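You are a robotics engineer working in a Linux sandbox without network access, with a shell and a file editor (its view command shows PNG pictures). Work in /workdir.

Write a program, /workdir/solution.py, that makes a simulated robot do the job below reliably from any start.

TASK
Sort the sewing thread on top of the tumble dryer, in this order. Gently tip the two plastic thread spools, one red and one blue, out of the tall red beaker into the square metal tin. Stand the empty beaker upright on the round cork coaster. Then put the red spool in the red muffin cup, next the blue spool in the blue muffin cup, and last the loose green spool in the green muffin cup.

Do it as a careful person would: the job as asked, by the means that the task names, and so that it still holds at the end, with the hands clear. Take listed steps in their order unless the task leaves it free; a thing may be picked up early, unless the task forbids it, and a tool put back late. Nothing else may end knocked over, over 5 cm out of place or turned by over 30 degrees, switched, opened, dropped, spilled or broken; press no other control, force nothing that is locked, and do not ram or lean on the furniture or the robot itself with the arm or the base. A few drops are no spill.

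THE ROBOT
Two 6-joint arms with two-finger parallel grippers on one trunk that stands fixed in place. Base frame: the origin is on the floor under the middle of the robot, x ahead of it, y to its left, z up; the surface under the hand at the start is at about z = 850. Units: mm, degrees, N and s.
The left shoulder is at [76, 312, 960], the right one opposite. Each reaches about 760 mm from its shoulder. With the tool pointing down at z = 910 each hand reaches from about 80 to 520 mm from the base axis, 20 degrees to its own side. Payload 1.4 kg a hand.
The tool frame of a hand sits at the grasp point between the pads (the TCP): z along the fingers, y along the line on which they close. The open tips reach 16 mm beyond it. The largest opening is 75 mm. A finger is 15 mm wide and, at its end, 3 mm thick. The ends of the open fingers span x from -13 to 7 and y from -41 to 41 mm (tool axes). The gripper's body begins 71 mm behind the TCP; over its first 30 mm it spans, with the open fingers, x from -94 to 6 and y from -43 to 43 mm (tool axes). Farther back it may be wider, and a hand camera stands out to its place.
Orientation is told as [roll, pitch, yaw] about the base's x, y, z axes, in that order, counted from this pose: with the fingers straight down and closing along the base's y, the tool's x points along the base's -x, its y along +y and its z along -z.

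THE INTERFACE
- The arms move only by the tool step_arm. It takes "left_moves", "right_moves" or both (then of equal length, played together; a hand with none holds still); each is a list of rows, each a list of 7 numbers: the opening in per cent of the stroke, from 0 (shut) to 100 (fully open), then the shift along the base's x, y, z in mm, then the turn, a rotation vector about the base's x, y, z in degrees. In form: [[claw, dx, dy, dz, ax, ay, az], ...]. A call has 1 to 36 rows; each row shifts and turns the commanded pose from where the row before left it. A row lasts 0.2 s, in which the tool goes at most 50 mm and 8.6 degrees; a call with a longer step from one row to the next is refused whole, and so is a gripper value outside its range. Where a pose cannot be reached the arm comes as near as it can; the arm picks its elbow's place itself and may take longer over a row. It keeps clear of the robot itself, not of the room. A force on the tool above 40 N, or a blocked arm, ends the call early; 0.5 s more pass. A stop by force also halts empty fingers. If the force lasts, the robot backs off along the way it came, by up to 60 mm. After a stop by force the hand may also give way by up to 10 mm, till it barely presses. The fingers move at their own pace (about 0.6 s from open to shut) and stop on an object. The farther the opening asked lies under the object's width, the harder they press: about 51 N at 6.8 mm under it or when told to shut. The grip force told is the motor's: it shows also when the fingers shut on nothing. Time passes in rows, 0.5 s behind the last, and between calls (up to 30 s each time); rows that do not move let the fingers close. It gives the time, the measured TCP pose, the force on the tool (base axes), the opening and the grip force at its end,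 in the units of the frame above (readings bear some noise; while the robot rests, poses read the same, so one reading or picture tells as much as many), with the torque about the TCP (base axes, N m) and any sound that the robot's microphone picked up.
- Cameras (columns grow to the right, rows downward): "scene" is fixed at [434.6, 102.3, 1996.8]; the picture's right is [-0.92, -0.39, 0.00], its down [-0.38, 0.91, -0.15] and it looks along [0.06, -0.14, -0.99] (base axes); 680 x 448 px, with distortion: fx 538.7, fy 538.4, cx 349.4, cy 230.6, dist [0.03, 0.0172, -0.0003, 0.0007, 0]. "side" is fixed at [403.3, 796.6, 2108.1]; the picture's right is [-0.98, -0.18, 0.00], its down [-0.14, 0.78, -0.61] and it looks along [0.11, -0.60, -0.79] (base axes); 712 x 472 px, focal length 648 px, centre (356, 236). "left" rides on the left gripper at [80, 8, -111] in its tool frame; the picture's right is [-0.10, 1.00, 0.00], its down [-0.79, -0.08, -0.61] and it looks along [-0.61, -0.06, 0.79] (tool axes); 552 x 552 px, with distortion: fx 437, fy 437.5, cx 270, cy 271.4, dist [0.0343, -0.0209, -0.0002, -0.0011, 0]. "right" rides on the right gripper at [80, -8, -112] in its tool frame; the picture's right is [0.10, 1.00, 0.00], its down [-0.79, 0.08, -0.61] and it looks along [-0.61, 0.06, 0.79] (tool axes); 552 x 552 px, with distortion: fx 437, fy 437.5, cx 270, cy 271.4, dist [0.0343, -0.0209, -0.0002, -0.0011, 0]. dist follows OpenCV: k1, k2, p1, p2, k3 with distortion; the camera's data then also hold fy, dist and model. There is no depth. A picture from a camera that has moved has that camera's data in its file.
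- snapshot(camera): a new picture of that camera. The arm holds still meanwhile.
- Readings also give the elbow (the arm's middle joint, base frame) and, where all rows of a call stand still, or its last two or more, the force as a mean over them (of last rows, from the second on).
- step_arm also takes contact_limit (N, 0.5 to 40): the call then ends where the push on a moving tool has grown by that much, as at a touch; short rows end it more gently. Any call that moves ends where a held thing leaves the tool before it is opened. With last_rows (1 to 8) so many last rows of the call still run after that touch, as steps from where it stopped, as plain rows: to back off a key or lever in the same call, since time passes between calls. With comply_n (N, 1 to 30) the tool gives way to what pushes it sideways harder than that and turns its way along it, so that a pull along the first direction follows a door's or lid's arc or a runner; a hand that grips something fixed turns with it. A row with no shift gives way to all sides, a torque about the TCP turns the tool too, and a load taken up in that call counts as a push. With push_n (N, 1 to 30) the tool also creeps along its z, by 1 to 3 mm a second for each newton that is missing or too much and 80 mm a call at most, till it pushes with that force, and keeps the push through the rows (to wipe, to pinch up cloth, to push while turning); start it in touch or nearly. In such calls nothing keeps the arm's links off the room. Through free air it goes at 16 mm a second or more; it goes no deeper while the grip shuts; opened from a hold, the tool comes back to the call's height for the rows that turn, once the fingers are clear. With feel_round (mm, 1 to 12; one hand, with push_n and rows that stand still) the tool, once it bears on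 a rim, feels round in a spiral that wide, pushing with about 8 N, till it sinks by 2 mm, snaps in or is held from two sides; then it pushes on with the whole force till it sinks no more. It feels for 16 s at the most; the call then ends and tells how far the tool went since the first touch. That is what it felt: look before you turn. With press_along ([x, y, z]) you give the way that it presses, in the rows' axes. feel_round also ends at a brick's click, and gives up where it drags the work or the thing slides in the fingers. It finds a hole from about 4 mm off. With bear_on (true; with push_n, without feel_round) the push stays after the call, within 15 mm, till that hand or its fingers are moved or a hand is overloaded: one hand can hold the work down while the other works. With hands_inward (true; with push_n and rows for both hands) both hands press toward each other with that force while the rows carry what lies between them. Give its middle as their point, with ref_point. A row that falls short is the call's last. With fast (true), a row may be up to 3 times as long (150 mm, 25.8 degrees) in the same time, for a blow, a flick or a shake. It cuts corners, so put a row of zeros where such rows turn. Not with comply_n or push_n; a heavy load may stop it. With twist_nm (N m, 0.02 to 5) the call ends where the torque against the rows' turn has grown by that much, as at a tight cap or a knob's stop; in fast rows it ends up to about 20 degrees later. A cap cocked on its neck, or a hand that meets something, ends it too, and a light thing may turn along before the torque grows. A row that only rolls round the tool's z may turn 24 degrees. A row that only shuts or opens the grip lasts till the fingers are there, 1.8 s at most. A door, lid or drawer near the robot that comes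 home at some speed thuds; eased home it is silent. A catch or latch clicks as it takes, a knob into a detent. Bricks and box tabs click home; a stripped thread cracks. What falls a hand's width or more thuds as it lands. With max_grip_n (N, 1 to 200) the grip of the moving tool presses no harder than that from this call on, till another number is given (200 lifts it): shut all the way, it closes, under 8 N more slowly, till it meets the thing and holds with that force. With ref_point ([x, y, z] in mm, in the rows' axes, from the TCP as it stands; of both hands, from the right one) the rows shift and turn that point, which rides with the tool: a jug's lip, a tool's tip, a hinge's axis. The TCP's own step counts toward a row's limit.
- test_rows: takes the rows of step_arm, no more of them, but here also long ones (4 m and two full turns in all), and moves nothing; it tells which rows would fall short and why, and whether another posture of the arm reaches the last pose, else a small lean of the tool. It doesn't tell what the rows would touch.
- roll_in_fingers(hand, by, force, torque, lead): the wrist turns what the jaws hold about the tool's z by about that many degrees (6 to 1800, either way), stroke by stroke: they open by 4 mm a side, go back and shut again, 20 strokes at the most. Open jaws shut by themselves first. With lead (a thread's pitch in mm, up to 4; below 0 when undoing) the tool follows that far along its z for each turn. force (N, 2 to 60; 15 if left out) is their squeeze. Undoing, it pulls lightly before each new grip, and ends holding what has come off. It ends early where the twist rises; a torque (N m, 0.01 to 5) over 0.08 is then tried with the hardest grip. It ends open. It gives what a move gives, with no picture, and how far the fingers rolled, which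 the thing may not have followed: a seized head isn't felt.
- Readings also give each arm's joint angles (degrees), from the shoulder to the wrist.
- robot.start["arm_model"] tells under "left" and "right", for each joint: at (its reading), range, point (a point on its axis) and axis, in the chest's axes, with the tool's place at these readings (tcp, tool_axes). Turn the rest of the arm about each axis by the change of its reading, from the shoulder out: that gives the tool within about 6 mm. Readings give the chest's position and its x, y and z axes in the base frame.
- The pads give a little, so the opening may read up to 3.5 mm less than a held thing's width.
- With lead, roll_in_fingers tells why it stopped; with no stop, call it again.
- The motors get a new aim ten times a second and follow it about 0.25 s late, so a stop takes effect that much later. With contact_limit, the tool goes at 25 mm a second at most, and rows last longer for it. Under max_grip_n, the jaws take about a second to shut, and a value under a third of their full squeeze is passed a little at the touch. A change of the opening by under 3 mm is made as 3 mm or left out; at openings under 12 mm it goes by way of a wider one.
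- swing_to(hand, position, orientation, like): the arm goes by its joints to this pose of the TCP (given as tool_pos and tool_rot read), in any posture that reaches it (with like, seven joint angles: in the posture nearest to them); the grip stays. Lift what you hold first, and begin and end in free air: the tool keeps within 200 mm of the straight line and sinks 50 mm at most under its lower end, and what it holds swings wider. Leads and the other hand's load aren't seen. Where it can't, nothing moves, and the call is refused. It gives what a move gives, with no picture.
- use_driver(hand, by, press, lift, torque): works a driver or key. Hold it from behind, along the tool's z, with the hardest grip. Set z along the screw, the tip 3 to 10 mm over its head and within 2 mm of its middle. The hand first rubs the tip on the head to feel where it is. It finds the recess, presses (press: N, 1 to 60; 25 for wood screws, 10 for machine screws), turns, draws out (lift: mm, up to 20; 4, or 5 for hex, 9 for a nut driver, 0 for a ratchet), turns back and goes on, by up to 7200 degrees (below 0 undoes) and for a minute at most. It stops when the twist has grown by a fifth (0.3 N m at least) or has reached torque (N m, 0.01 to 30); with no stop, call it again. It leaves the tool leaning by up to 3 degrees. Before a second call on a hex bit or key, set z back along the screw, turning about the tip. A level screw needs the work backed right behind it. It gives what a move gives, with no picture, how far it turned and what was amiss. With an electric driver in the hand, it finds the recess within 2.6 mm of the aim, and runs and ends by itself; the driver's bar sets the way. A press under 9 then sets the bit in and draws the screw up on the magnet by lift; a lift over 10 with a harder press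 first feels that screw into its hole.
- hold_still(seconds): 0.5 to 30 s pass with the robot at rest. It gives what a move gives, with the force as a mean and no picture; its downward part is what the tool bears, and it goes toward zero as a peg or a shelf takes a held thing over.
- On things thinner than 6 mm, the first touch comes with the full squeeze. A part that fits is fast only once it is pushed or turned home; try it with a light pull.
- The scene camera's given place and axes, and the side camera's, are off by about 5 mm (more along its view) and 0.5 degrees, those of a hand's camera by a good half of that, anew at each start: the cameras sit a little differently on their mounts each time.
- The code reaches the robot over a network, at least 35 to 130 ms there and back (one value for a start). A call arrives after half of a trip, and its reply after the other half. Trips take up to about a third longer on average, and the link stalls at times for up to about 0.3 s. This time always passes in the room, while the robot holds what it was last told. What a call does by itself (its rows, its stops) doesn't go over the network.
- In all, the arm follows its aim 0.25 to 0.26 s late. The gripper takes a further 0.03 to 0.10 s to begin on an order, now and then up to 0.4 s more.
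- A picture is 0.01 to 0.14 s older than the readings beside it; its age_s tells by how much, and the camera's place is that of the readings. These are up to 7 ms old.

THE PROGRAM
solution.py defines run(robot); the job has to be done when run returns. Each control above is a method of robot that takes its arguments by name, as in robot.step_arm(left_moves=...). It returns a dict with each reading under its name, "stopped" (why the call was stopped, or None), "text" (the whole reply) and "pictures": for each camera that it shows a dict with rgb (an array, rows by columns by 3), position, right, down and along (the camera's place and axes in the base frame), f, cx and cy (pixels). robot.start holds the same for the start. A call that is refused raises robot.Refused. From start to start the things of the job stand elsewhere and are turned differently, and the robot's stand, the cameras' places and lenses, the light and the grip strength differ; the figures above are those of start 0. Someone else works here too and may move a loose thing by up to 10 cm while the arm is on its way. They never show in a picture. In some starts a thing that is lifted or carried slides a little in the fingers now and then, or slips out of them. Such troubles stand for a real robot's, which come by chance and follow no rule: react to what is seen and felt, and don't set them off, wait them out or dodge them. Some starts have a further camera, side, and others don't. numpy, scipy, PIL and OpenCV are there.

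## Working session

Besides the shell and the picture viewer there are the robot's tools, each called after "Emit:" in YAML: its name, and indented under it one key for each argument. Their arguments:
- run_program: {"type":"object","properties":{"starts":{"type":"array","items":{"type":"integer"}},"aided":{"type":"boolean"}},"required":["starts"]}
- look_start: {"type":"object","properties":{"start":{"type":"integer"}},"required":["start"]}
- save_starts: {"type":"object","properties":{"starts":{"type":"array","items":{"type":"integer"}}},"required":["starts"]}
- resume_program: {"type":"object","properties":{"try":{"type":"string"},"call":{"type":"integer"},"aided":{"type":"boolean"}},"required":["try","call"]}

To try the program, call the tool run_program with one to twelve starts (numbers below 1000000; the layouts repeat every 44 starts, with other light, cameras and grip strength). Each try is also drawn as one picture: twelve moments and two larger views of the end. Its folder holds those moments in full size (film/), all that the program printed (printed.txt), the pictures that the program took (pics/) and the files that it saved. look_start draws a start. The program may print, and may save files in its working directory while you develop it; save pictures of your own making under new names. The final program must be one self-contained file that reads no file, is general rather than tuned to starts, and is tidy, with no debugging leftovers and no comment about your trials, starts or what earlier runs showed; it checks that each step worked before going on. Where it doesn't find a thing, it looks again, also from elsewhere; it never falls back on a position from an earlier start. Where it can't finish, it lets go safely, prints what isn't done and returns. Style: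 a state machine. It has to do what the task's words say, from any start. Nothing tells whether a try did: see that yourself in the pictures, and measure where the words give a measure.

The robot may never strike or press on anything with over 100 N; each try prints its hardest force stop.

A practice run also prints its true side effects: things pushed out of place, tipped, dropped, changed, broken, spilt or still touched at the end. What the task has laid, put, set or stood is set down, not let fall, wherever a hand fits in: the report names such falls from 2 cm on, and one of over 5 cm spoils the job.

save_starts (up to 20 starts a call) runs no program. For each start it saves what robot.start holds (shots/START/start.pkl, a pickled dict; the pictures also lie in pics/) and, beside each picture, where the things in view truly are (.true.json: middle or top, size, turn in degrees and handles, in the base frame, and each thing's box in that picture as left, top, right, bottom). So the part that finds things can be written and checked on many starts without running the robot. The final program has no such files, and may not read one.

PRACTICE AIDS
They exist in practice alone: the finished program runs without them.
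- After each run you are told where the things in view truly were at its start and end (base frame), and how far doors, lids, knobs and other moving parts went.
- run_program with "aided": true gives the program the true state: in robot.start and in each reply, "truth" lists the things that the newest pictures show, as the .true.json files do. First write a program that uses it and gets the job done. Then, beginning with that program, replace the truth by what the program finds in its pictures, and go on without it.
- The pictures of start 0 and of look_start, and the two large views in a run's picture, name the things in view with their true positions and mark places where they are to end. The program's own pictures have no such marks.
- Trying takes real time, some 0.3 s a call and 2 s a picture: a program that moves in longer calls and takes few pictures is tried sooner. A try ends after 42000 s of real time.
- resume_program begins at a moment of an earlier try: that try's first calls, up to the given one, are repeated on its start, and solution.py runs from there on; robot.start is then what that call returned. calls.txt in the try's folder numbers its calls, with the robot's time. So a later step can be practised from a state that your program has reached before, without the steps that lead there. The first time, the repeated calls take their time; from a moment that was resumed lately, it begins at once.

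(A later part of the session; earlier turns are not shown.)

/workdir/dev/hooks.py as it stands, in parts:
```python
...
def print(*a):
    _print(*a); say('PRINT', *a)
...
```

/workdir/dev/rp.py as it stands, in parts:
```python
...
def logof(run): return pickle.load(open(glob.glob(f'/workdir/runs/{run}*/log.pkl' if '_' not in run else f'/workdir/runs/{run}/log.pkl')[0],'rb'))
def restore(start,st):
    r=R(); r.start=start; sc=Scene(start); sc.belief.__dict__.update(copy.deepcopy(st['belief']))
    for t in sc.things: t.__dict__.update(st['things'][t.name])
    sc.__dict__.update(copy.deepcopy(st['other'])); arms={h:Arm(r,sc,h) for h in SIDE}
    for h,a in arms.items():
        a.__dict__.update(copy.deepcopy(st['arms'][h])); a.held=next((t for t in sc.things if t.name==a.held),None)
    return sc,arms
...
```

```bash
cd /workdir/dev; python3 rp.py 010_start24 97 113 117 139 2>&1 | cut -c1-200;  awk '/== take_spool/{f=1} f' ../runs/010_start11/dev.txt | grep -v "scene:\|side:\|left:" | sed -n 1,75p | cut -c1-130
```

```text
97 right ['red cup', 'blue cup', 'green cup', 'tin', ('red spool', [550.0, -72.0, 6.0]), ('blue spool', [503.0, -41.0, 57.0])] odd [] missing []
113 right ['blue cup', 'green cup', 'tin', ('red spool', [548.0, -73.0, 0.0]), ('blue spool', [505.0, -41.0, 56.0])] odd [] missing []
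117 right ['tin', ('blue spool', [514.0, -26.0, 56.0])] odd ['beaker'] missing []
139 right [('blue spool', [513.0, -35.0, 56.0]), ('red spool', [588.0, -54.0, 165.0])] odd [] missing []
== take_spool #71 t=116.0
  #73 right: bea bs+13[550  10 114] rs+26[592  30 142] jump [-4.4  1.5  4.6] 
== free_spool #73 t=119.4
  #75 right: bs+5[551  14 115] rs+8[599  32 145] jump [-2.9  2.9 -2.2] 
      true spool [582  10 868] yaw -128.0 tilt 90
  #81 in(6) [543.6  13.1 886.6] head 70 pitch 46 lean 0 gap 38 room 0.0 merit 14.0 miss [3.5 2.5 8.7]
      true spool [524 -17 868] yaw 21.0 tilt 90
== take_spool #83 t=137.3
  #85 right: bs+29[519 -17 113] rs+34[573  10 136] jump [0.2 2.6 3.8] 
  #87 right: rs+59[614  52 138] MISSING-bs  
      true spool [570   0 868] yaw -133.0 tilt 90
      true spool [566  -4 868] yaw -133.0 tilt 90
  #93 right: MISSING-bs  
  #102 in(7) [608.6  50.6 876.9] head 39 pitch 41 lean -10 gap 54 room 3.7 merit 0.3 miss [ 3.  -1.  23.7]
PRINT Setback: something is in the way of the grip on the red spool
== recover #102 t=160.1
  #113 right: bea rc bc gc tin gs  
== take_spool #113 t=171.4
  #115 right: tin rs+3[569   0 137] bs+8[526 -13 111] jump [ 1.9 -4.8  1.8] 
  #120 right: bs+30[544  11 119]  
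  #124 right: rs+22[588   7 140] bs+19[541  -6 105]  
  #126 right: rs bs+3[541  -9 108] jump [ 0.2 -0.1 -5.2] 
  #134 in(8) [583.1   5.9 879.3] head -4 pitch 51 lean 20 gap 36 room 1.7 merit 0.5 miss [16.9 15.5 30.2]
PRINT Setback: something is in the way of the grip on the red spool
== recover #134 t=201.8
      true spool [557 -15 868] yaw 46.0 tilt 90
      true spool [519 -19 868] yaw 20.0 tilt 90
  #145 right: bea rc bc gc tin gs jump [0.3 1.3 3. ] 
== take_spool #145 t=213.0
  #147 right: bea bs+19[529   2 114] rs+24[569   9 142]  
== free_spool #147 t=217.0
  #150 right: bs rs+8[577   5 141] jump [-1.2  0.1 -1.9] 
  #162 in(12) [539.7  12.  884.5] head 58 pitch 54 lean 0 gap 0.0 room 0.0 merit 14.0 miss [1.7 1.2 6.7]
      true spool [508 -23 868] yaw 26.0 tilt 90
== take_spool #164 t=242.2
  #166 right: tin bs+13[512 -16 117] rs+19[561  -6 143] jump [0.8 0.4 2.1] 
  #172 right: rs+26[587  -5 133] bc+32[ 645 -193    0] bs+22[534 -17 111] jump [ 0.3 -0.2 -3.4] 
  #178 right: bc rs+4[583  -6 138] bs+3[531 -18 115] gc+27[ 691 -284    0]  
      true spool [515 -23 868] yaw 13.0 tilt 90
      true spool [561 -11 868] yaw 50.0 tilt 90
  #191 in(12) [578.2  -6.7 879.3] head -15 pitch 51 lean 20 gap 36 room 3.5 merit 0.5 miss [ 0.9 -0.1  5.6]
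PRINT Setback: something is in the way of the grip on the red spool
== recover #191 t=280.5
  #202 right: bea rc bc gc tin gs jump [1.4 1.5 2. ] 
== take_spool #202 t=291.2
  #204 right: tin rs+14[565  -6 145] bs+10[518 -20 103] jump [0.9 0.7 3.2] 
  #206 right: bs+14[531 -14  99] rs+17[581  -1 136] jump [ 0.4  1.5 -6.4] 
  #209 right: rs+11[592  -4 141]  
  #214 right: bs rs+12[580  -2 143] bc+10[ 623 -180    0] jump [ 0.1 -0.4 -3.8] 
  #220 right: bc+5[ 621 -184    0] gc+3[ 672 -274    0] rs+3[577  -3 141] bs jump [-0.4 -2.  -1.2] 
      true tin [556  28 875] yaw -161.0 tilt 0
      true spool [569  -9 868] yaw 53.0 tilt 90
      true spool [522 -22 868] yaw 14.0 tilt 90
  #227 in(7) [572.5  -3.9 879.3] head -12 pitch 51 lean 20 gap 36 room 3.3 merit 2.3 miss [ 6.3  1.3 21.3]
PRINT Setback: something is in the way of the grip on the red spool
== recover #227 t=325.9
      true spool [567 -12 868] yaw 53.0 tilt 90
  #238 right: bea rc bc gc tin+3[561  30  18] gs jump [-0.1  3.1  3.3] 
== take_spool #238 t=336.7
  #240 right: tin+4[563  34  18] rs bs+5[526 -20 104] jump [-0.  -3.4 -0.1] 
  #244 right: bs+3[528 -18 104] rs+4[581  -7 140] jump [ 0.3 -0.9 -2.8] 
      true spool [560 -29 868] yaw 62.0 tilt 90
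      true spool [572  -5 868] yaw 64.0 tilt 90
      true spool [513 -26 868] yaw 12.0 tilt 90
      true spool [575   0 868] yaw -116.0 tilt 90
  #256 in(12) [572.4  -1.6 871.9] head -16 pitch 42 lean 0 gap 46 room 2.4 merit 2.6 miss [-0.7 -0.2  4. ]
  #257 close gap 23.7 force 8.9
      true spool [553  -4 910] yaw 74.0 tilt 90
  #259 right: tin bs+4[524 -20 102]  
== put_spool #259 t=369.6
      true spool [ 447 -203  921] yaw 74.0 tilt 90
  #261 right: rc bc gc gs jump [1.4 1.3 3.4] 
      true spool [ 449 -204  918] yaw 75.0 tilt 90
      true spool [ 451 -204  896] yaw 75.0 tilt 90
      true spool [ 449 -205  882] yaw 76.0 tilt 91
```

View /workdir/dev/z.png

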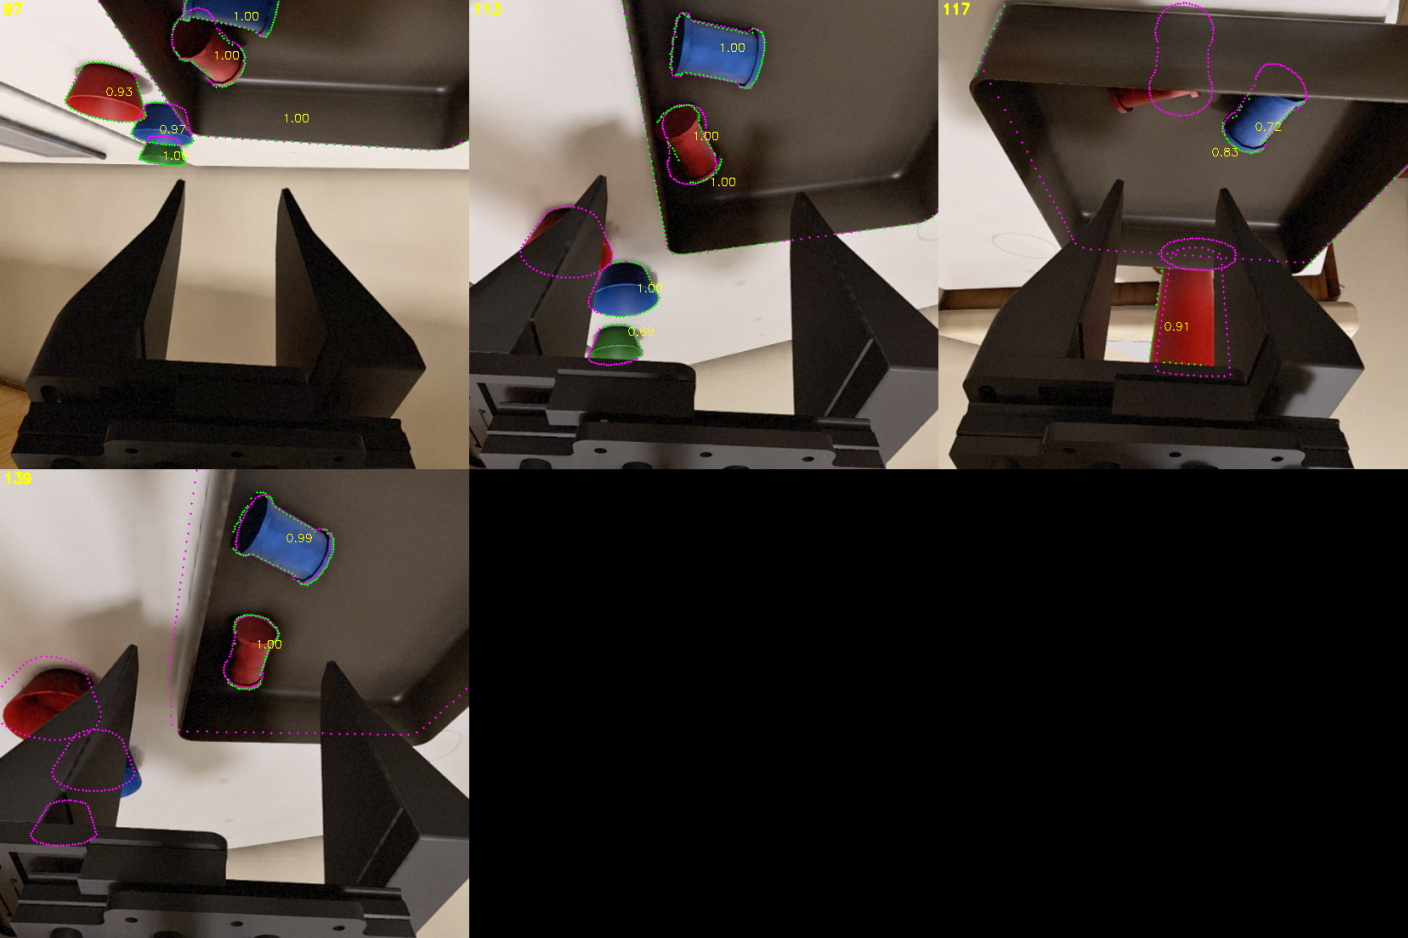

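```bash
cd /workdir/dev; python3 rp.py 010_start11 73 85 87 120 124 172 2>&1 | cut -c1-200; python3 - <<'EOF'
from rp import *
np.set_printoptions(suppress=True,precision=1,linewidth=200)
start,L=logof('010_start11')
for l in L:
    if l[0]=='look' and l[2]=='right' and l[1] in (8,73,75,85,87,113,120,124,172,261):
        sc,arms=restore(start,l[4]); print(l[1],sc.belief['right','joints'],sc.belief['right','foot'],sc.belief['right','mount'],sc.last_joints['right'],sc.belief['tin'],sc.mount_known)
EOF
grep "true tin" ../runs/010_start11/dev.txt | head -8
```

```text
73 right ['beaker', ('blue spool', [550.0, 10.0, 114.0]), ('red spool', [592.0, 30.0, 142.0])] odd ['tin'] missing []
85 right [('blue spool', [519.0, -17.0, 113.0]), ('red spool', [573.0, 10.0, 136.0])] odd [] missing []
87 right [('red spool', [614.0, 52.0, 138.0])] odd [] missing ['blue spool']
120 right [('blue spool', [544.0, 11.0, 119.0])] odd ['tin', 'red spool'] missing []
124 right [('red spool', [588.0, 7.0, 140.0]), ('blue spool', [541.0, -6.0, 105.0])] odd ['tin'] missing []
172 right [('red spool', [587.0, -5.0, 133.0]), 'blue cup', ('blue spool', [534.0, -17.0, 111.0])] odd [] missing []
8 [-0.3 -0.6 -0.3 -2.4 -1.2  4.7] [-5.4  0.5 -0.5] [-1.  -3.5 -4.1  0.1 -0.2  0.2] [ -3.7 -19.4 104.8  72.7  78.9 -26.6] [701.2  21.1  17.1] {'left', 'right'}
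73 [ 0.3 -1.3 -0.1 -2.2 -1.   5.7] [-6.1 -2.7 -0.4] [-1.  -3.6 -4.   0.1 -0.2  0.2] [ 27.2  37.7  65.7  47.9  80.9 -55.4] [552.4  29.3  18.5] {'left', 'right'}
75 [ 0.7 -1.1 -0.1 -2.6 -0.8  6.3] [-7.9 -3.1 -0.3] [-0.9 -3.6 -4.1  0.1 -0.2  0.2] [ 26.9  48.   58.1  41.7  62.9 -39.6] [552.8  29.3  18.5] {'left', 'right'}
85 [ 0.9 -1.4  0.  -2.5 -0.5  6.6] [-6.4 -2.3 -0.1] [-1.  -3.5 -4.1  0.1 -0.2  0.2] [ 30.2  58.5  32.3  57.4  82.  -54.6] [553.   29.8  18.5] {'left', 'right'}
87 [ 0.9 -1.4  0.  -2.5 -0.5  6.6] [-6.4 -2.3 -0.1] [-1.  -3.5 -4.1  0.1 -0.2  0.2] [ 28.9  64.5  25.4  60.9  81.1 -20.7] [553.   29.8  18.5] {'left', 'right'}
113 [ 1.  -1.4  0.1 -2.5 -0.4  6.7] [-6.2 -2.  -0.6] [-1.  -3.5 -4.1  0.1 -0.2  0.2] [ -3.1 -19.8 105.6  72.9  79.4 -26.1] [554.2  30.   18.3] {'left', 'right'}
120 [ 0.6 -1.6  0.3 -2.5 -0.7  6.2] [-5.4 -2.6 -0.4] [-0.8 -3.6 -4.1  0.  -0.2  0.2] [ 28.6  60.   34.6  56.3  80.7 -20.8] [552.2  29.8  18.9] {'left', 'right'}
124 [ 0.6 -1.6  0.3 -2.5 -0.7  6.2] [-5.4 -2.7 -0.6] [-0.8 -3.6 -4.1  0.  -0.2  0.2] [31.8 43.4 45.5 61.5 93.8 -1. ] [552.4  29.8  18.9] {'left', 'right'}
172 [ 0.4 -1.4  0.4 -3.3 -1.3  6.1] [-7.7 -3.7 -1.2] [-0.6 -3.  -4.3  0.3 -0.3  0.3] [ 34.   62.6  25.   68.3 115.5  51.4] [553.2  30.7  18.3] {'left', 'right'}
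261 [-0.2 -0.7  0.2 -3.6 -1.9  5.3] [-10.4  -3.1   0.6] [ 1.1 -3.4 -4.5  0.2 -0.9  0.2] [ 23.4   6.9 119.6  16.4 119.9  23.3] [563.1  34.1  18.4] {'left', 'right'}
      true tin [550  27 875] yaw -162.0 tilt 0
      true tin [556  28 875] yaw -161.0 tilt 0
      true tin [562  30 875] yaw -160.0 tilt 0
      true tin [554  33 875] yaw -161.0 tilt 0
      true tin [546  31 875] yaw -162.0 tilt 0
      true tin [557  39 875] yaw -159.0 tilt 0
      true tin [575  56 875] yaw -156.0 tilt 0
      true tin [561  54 875] yaw -155.0 tilt 0
```

View /workdir/dev/z.png

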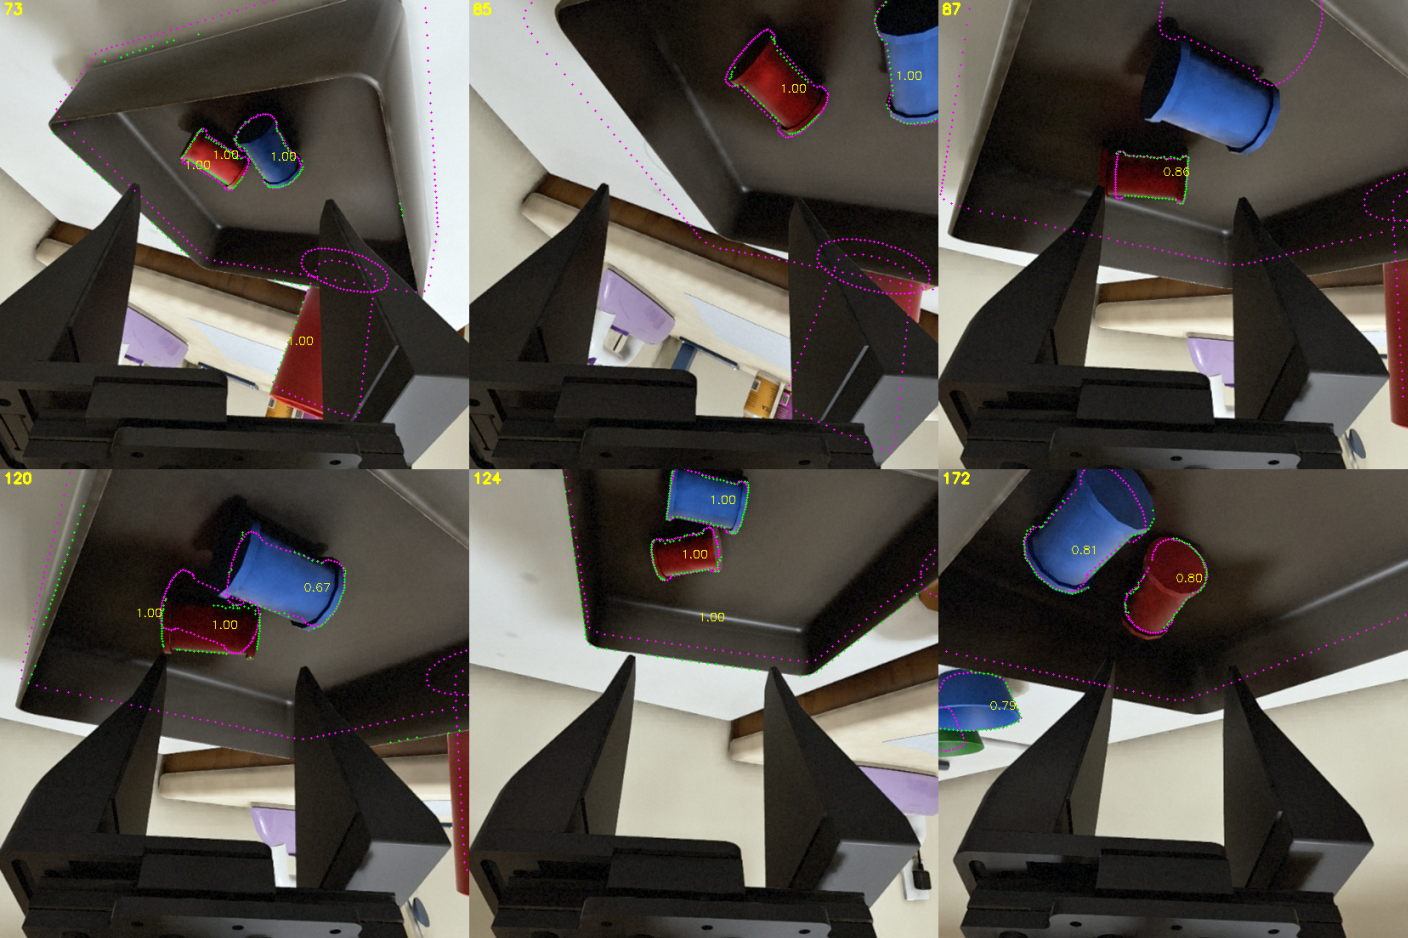

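```bash
cd /workdir; ls; wc -l src/*.py dev/*.py; cat dev/build.sh; cat src/p1*.py src/p2*.py
```

```text
__pycache__
dev
pics
runs
shots
solution.py
src
start0
   169 src/p1_geometry.py
   145 src/p2_models.py
   184 src/p3_vision.py
   347 src/p4_scene.py
   132 src/p5_arm.py
   400 src/p6_planner.py
   476 src/p7_job.py
    15 dev/align.py
    33 dev/c.py
    59 dev/cal.py
    84 dev/cal2.py
    23 dev/cal3.py
    27 dev/cal4.py
     9 dev/calls.py
    14 dev/cmds.py
    13 dev/cmp.py
    26 dev/common.py
     9 dev/ed.py
    35 dev/ex1.py
    45 dev/ex2.py
    20 dev/ex3.py
    14 dev/f.py
    22 dev/g.py
    84 dev/hooks.py
    22 dev/j3.py
    20 dev/k.py
    13 dev/k2.py
    30 dev/kin.py
    16 dev/lay.py
    38 dev/lib.py
    76 dev/mock.py
    11 dev/mont.py
    11 dev/o.py
    24 dev/ov.py
    27 dev/pourdata.py
     5 dev/pouronly.py
    11 dev/q.py
    13 dev/room.py
    26 dev/rp.py
    18 dev/stretch.py
    16 dev/summ.py
    22 dev/swingtest.py
    13 dev/t.py
     7 dev/t1.py
    22 dev/t2.py
    20 dev/t3.py
    27 dev/t4.py
    19 dev/t5.py
    16 dev/t6.py
    24 dev/tr.py
     5 dev/v.py
    51 dev/vreg.py
    10 dev/vshow.py
    17 dev/zoom.py
  3015 total
#!/bin/bash
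# build.sh final | dev [extra files]
cd /workdir
if [ "$1" = final ]; then cat src/p*.py > solution.py; else shift; cat src/p*.py dev/hooks.py $(for f in "$@"; do echo dev/$f; done) > solution.py; fi
python3 -m py_compile solution.py && wc -l solution.py
from collections import Counter, namedtuple
from heapq import merge
from itertools import islice

import cv2
import numpy as np
from scipy.spatial.transform import Rotation

# ----------------------------------------------------------------------------------------------
# Geometry. Units are mm and degrees; a pose is a 4 x 4 matrix, and poses may come in stacks.
# ----------------------------------------------------------------------------------------------

UP = np.array([0.0, 0.0, 1.0])


def turn(axis, degrees):
    """Pose that turns about the x, y or z axis (0, 1 or 2)."""
    angle = np.radians(np.asarray(degrees, float))
    i, j = (axis + 1) % 3, (axis + 2) % 3
    pose = np.tile(np.eye(4), angle.shape + (1, 1))
    pose[..., i, i] = pose[..., j, j] = np.cos(angle)
    pose[..., j, i] = np.sin(angle)
    pose[..., i, j] = -np.sin(angle)
    return pose


def shift(*offset):
    """Pose that shifts by x, y, z or by a vector."""
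    offset = np.stack(np.broadcast_arrays(*offset), -1) if len(offset) == 3 else np.asarray(offset[0])
    pose = np.tile(np.eye(4), offset.shape[:-1] + (1, 1))
    pose[..., :3, 3] = offset
    return pose


def nudge(twist):
    """Pose from a shift and a rotation vector."""
    pose = shift(twist[..., :3])
    pose[..., :3, :3] = Rotation.from_rotvec(twist[..., 3:], degrees=True).as_matrix()
    return pose


def inverse(pose):
    return np.linalg.inv(pose)


def origin(pose):
    return pose[..., :3, 3]


def moved(pose, points):
    """Points (n x 3) carried by a pose or by each of a stack of poses."""
    return points @ np.swapaxes(pose[..., :3, :3], -1, -2) + pose[..., None, :3, 3]


def step_between(start, end):
    """Shift and rotation vector, in base axes, that lead from one pose to another."""
    rotation = Rotation.from_matrix(end[:3, :3] @ start[:3, :3].T)
    return np.r_[origin(end) - origin(start), rotation.as_rotvec(degrees=True)]


def norm(vectors):
    return np.linalg.norm(vectors, axis=-1)


def unit(vectors):
    return vectors / (norm(vectors)[..., None] + 1e-9)


def ramp(values, low, high):
    return np.clip((values - low) / (high - low), 0.0, 1.0)


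def tilt(pose):
    """Angle between a pose's z axis and the vertical."""
    return np.degrees(np.arccos(np.clip(pose[..., 2, 2], -1, 1)))


def aim(heading, pitch, roll=0.0):
    """Tool turned to a heading, pitched down from level and rolled; camera beneath at no roll."""
    return turn(2, heading) @ turn(1, 90.0 + np.asarray(pitch)) @ turn(2, roll)


def grid(*axes):
    """All combinations of the values, as one flat array for each axis."""
    return [a.ravel() for a in np.meshgrid(*axes, indexing="ij")]


def ring(radius, height, count=20):
    angle = np.arange(count) * 2 * np.pi / count
    return np.c_[radius * np.cos(angle), radius * np.sin(angle), np.full(count, float(height))]


def along(corners, spacing):
    """Points along a polyline, at most the spacing apart."""
    corners = np.asarray(corners, float)
    pieces = [np.linspace(a, b, int(norm(b - a) / spacing) + 1, endpoint=False)
              for a, b in zip(corners, corners[1:])]
    return np.vstack(pieces + [corners[-1:]])


# ----------------------------------------------------------------------------------------------
# Arm kinematics
# ----------------------------------------------------------------------------------------------

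SIDE = {"left": 1.0, "right": -1.0}
UPPER_ARM, FOREARM, FOREARM_BEND, WRIST_LINK = 264.0, 252.24, 13.76, 74.0
WRIST_TO_TCP = shift(44.0, 0.0, 166.3)
JOINT_LOW = np.array([-140.0, -80.0, 20.0, -86.0, 10.0, -116.5])
JOINT_HIGH = np.array([140.0, 112.0, 170.0, 86.5, 175.0, 116.5])


def arm_foot(hand):
    return np.array([60.0, 300.0 * SIDE[hand], 960.0])


def arm_frames(hand, joints):
    """Poses of the shoulder, elbow, forearm's end, wrist and TCP."""
    side, q = SIDE[hand], np.moveaxis(np.asarray(joints, float), -1, 0)
    shoulder = shift(arm_foot(hand)) @ turn(2, -side * q[0]) @ shift(20.0, 0.0, 0.0) @ turn(1, q[1])
    elbow = shoulder @ shift(0.0, 0.0, UPPER_ARM) @ turn(1, q[2] - FOREARM_BEND)
    forearm = elbow @ shift(0.0, 0.0, FOREARM) @ turn(1, q[3] + FOREARM_BEND)
    wrist = forearm @ shift(0.0, 0.0, WRIST_LINK) @ turn(0, side * (90.0 - q[4]))
    return shoulder, elbow, forearm, wrist, wrist @ turn(2, -side * q[5]) @ WRIST_TO_TCP


def tool_pose(hand, joints):
    return arm_frames(hand, joints)[-1]


def solve_joints(hand, pose):
    """Joint angles for tool poses, and the reach to spare (negative where out of reach)."""
    side = SIDE[hand]
    wrist = origin(pose @ inverse(WRIST_TO_TCP)) - arm_foot(hand)
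    heading = np.degrees(np.arctan2(wrist[..., 1], wrist[..., 0]))
    in_plane = turn(2, -heading) @ pose
    pitch = np.degrees(np.arctan2(in_plane[..., 0, 2], in_plane[..., 2, 2])) % 360
    yaw = -np.degrees(np.arcsin(np.clip(in_plane[..., 1, 2], -1, 1)))
    rolled = turn(0, -yaw) @ turn(1, -pitch) @ in_plane
    roll = np.degrees(np.arctan2(rolled[..., 1, 0], rolled[..., 0, 0]))
    out = norm(wrist[..., :2]) - 20.0 - WRIST_LINK * np.sin(np.radians(pitch))
    up = wrist[..., 2] - WRIST_LINK * np.cos(np.radians(pitch))
    span = np.hypot(out, up)
    bend = np.arccos(np.clip((span**2 - UPPER_ARM**2 - FOREARM**2) / (2 * UPPER_ARM * FOREARM), -1, 1))
    lean = np.arctan2(out, up) - np.arctan2(FOREARM * np.sin(bend), UPPER_ARM + FOREARM * np.cos(bend))
    second, third = np.degrees(lean), np.degrees(bend) + FOREARM_BEND
    joints = [-side * heading, second, third, pitch - second - third, 90.0 - side * yaw, -side * roll]
    return np.stack(joints, -1), UPPER_ARM + FOREARM - span


def read_pose(reply, hand):
    pose = shift(np.asarray(reply[hand + "_tool_pos"], float))
    pose[:3, :3] = Rotation.from_euler("xyz", reply[hand + "_tool_rot"], degrees=True).as_matrix() * [-1, 1, -1]
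    return pose


def read_joints(reply, hand):
    """The six joint angles, refined within their rounding by the finer reading of the tool."""
    rounded = np.delete(np.asarray(reply[hand + "_joint angles"], float), 2)
    return np.clip(solve_joints(hand, read_pose(reply, hand))[0], rounded - 0.06, rounded + 0.06)


def strain(joints):
    """How near a posture is to the joints' limits and to a stretched elbow; 0 when at ease."""
    return ramp(np.minimum(joints - JOINT_LOW, JOINT_HIGH - joints), 6.0, 0.0).sum(-1) + 2 * ramp(joints[..., 2], 44.0, 24.0)


def bearing(hand, spot):
    """Heading from an arm's foot to a spot."""
    return np.degrees(np.arctan2(spot[1] - arm_foot(hand)[1], spot[0] - arm_foot(hand)[0]))


# ----------------------------------------------------------------------------------------------
# Shapes of the things and of the hand
# ----------------------------------------------------------------------------------------------

TOP = 850.0
BEAKER_HEIGHT, BEAKER_FOOT, BEAKER_MOUTH = 130.0, 30.0, 39.8
CUP_HEIGHT, CUP_FOOT, CUP_MOUTH, CUP_FLOOR = 30.5, 22.2, 33.0, 3.0
SPOOL_HALF, SPOOL_FLANGE, SPOOL_WAIST = 20.0, 13.9, 11.9
COASTER_HEIGHT, COASTER_RADIUS = 5.0, 44.7
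TIN_HEIGHT, TIN_HALF, TIN_CORNER, TIN_WALL = 50.0, 100.0, 12.0, 4.0
STROKE = 75.0


def cone(low, high, low_radius, high_radius, rings=2, count=32):
    return np.vstack([ring(radius, height, count) for radius, height in
                      np.linspace([low_radius, low], [high_radius, high], rings)])


def tin_rim(height):
    corner = ring(TIN_CORNER, height, 16)[:5] + [TIN_HALF - TIN_CORNER, TIN_HALF - TIN_CORNER, 0.0]
    corners = moved(turn(2, [0, 90, 180, 270]), corner).reshape(-1, 3)
    return along(np.vstack([corners, corners[:1]]), 20.0)[:-1]


# Each shape is a union of convex parts. A spool's origin is its middle, the others' their foot.
PARTS = {
    "beaker": [cone(0.0, BEAKER_HEIGHT, BEAKER_FOOT, BEAKER_MOUTH, rings=6)],
    "cup": [cone(0.0, CUP_HEIGHT, CUP_FOOT, CUP_MOUTH)],
    "coaster": [cone(0.0, COASTER_HEIGHT, COASTER_RADIUS, COASTER_RADIUS)],
    "tin": [np.vstack([tin_rim(0.0), tin_rim(TIN_HEIGHT)])],
    "spool": [cone(-SPOOL_HALF, 2.8 - SPOOL_HALF, SPOOL_FLANGE, SPOOL_FLANGE),
              cone(SPOOL_HALF - 2.8, SPOOL_HALF, SPOOL_FLANGE, SPOOL_FLANGE),
              cone(2.0 - SPOOL_HALF, SPOOL_HALF - 2.0, SPOOL_WAIST, SPOOL_WAIST)],
}
# A few corners of each shape, for quick work on many poses.
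SKETCH = {
    "beaker": cone(0.0, BEAKER_HEIGHT, BEAKER_FOOT, BEAKER_MOUTH, count=16),
    "cup": cone(0.0, CUP_HEIGHT, CUP_FOOT, CUP_MOUTH, count=16),
    "coaster": cone(0.0, COASTER_HEIGHT, COASTER_RADIUS, COASTER_RADIUS, count=16),
    "tin": np.array(grid([-TIN_HALF, TIN_HALF], [-TIN_HALF, TIN_HALF], [0.0, TIN_HEIGHT])).T,
    "spool": cone(-SPOOL_HALF, SPOOL_HALF, SPOOL_FLANGE, SPOOL_FLANGE, count=12),
}
SKIN = {
    "beaker": cone(0.0, BEAKER_HEIGHT, BEAKER_FOOT, BEAKER_MOUTH, rings=12, count=16),
    "spool": cone(-SPOOL_HALF, SPOOL_HALF, SPOOL_FLANGE, SPOOL_FLANGE, rings=5, count=12),
    "tin": np.vstack([tin_rim(3.0), tin_rim(28.0), tin_rim(TIN_HEIGHT)]),
}
TIN_FACE = np.array(grid([TIN_HALF], np.linspace(-TIN_HALF, TIN_HALF, 21), [0.0, TIN_HEIGHT])).T


def outside(sideways, upwards):
    """Signed distance to a solid from the distances to its side and to its end."""
    return (np.hypot(np.maximum(sideways, 0), np.maximum(upwards, 0))
            + np.minimum(np.maximum(sideways, upwards), 0))


def beyond_tin_wall(points):
    """Level distance from the tin's wall, negative inside; the points are in the tin's frame."""
    straight = TIN_HALF - TIN_CORNER
    return outside(np.abs(points[..., 0]) - straight, np.abs(points[..., 1]) - straight) - TIN_CORNER


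def distance_to(kind, points):
    """Signed distance to a shape of points given in its frame."""
    radius, z = np.hypot(points[..., 0], points[..., 1]), points[..., 2]
    if kind == "tin":
        wall = np.abs(beyond_tin_wall(points) + TIN_WALL / 2) - TIN_WALL / 2
        return outside(wall, z - TIN_HEIGHT)
    if kind == "cup":
        wall = np.abs(radius + 0.7 - np.interp(z, [0, CUP_HEIGHT], [CUP_FOOT, CUP_MOUTH])) - 0.7
        return np.minimum(outside(wall, z - CUP_HEIGHT), outside(radius - CUP_FOOT, z - CUP_FLOOR))
    if kind == "beaker":
        wall = radius - np.interp(z, [0, BEAKER_HEIGHT], [BEAKER_FOOT, BEAKER_MOUTH])
        return outside(wall, np.abs(z - BEAKER_HEIGHT / 2) - BEAKER_HEIGHT / 2)
    if kind == "coaster":
        return outside(radius - COASTER_RADIUS, z - COASTER_HEIGHT)
    return outside(radius - SPOOL_FLANGE, np.abs(z) - SPOOL_HALF)


# A finger's edges in the tool frame, y counted outwards from its pad.
FINGER_EDGES = [
    [(7, 0, -70), (7, 0, 16), (-7, 0, 16), (-45, 3, -20), (-100, 3, -60)],
    [(7, 32, -70), (7, 21.5, -45), (7, 7.5, -11.5), (7, 3, 16), (-7, 3, 16), (-45, 7, -20), (-100, 18, -66)],
]
FINGER = np.vstack([along(edge, 4.5) for edge in FINGER_EDGES])
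PALM = np.array(grid(np.linspace(-94, 6, 9), np.linspace(-43, 43, 7), [-71.0])).T
# Balls (x, y, z, radius) that cover the gripper's body, the camera and the camera's stick.
BODY_BALLS = np.array([(-44, 0, -105, 31), (-44, 0, -140, 31), (-44, 0, -175, 42), (87, 0, -118, 18),
                       (87, 9, -118, 16), (87, -9, -118, 16), (55, 0, -118, 9), (35, 0, -118, 9),
                       (15, 0, -118, 9), (-5, 0, -118, 9)], float)


def fingers(gap):
    return [(FINGER + [0.0, gap / 2, 0.0]) * [1.0, side, 1.0] for side in (1.0, -1.0)]


def hand_solids(gap):
    return fingers(gap) + [PALM * [1.0, 1.5, 1.0] + [4.0, 0.0, 0.0]]


def hand_balls(gap):
    points = np.vstack(fingers(gap) + [PALM])
    return np.vstack([np.c_[points, np.zeros(len(points))], BODY_BALLS])


def held_balls(kind, hold, radius=0.0):
    """Balls on the skin of a held thing; a negative radius lets it touch others."""
    points = moved(hold, SKIN[kind])
    return np.c_[points, np.full(len(points), radius)]


def finger_outline():
    """Points on the edges of the open fingers that the hand's camera sees, and their directions."""
    corners = np.array([(7, 58.77, -45), (7, 44.75, -11.52), (7, 40.08, 15.08), (7, 37.29, 15.08),
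                        (-5.19, 37.29, 15.08), (-45, 40.37, -20)])
    points, directions = [], []
    for side in (1.0, -1.0):
        mirrored = corners * [1.0, side, 1.0]
        for start, end, count in zip(mirrored, mirrored[1:], (8, 6, 1, 4, 8)):
            points.append(np.linspace(start, end, count + 2)[1:-1])
            directions.append(np.tile(side * unit(end - start), (count, 1)))
    return np.vstack(points), np.vstack(directions)


class Thing:
    """A loose thing; once located, its place (x, y, yaw) is kept in the belief under its name."""

    def __init__(self, name, kind, colour):
        self.name, self.kind, self.colour = name, kind, colour
        self.rest = shift(0.0, 0.0, TOP)
        self.located, self.missing, self.seen_near, self.sought = False, False, False, True
        self.hint = None

    def pose_at(self, place):
        return shift(place[..., 0], place[..., 1], 0.0) @ turn(2, place[..., 2]) @ self.rest

    @property
    def lying(self):
        return tilt(self.rest) > 45


def spool_rest(lying):
    return shift(SPOOL_FLANGE * UP) @ turn(1, 90.0) if lying else shift(SPOOL_HALF * UP)
```

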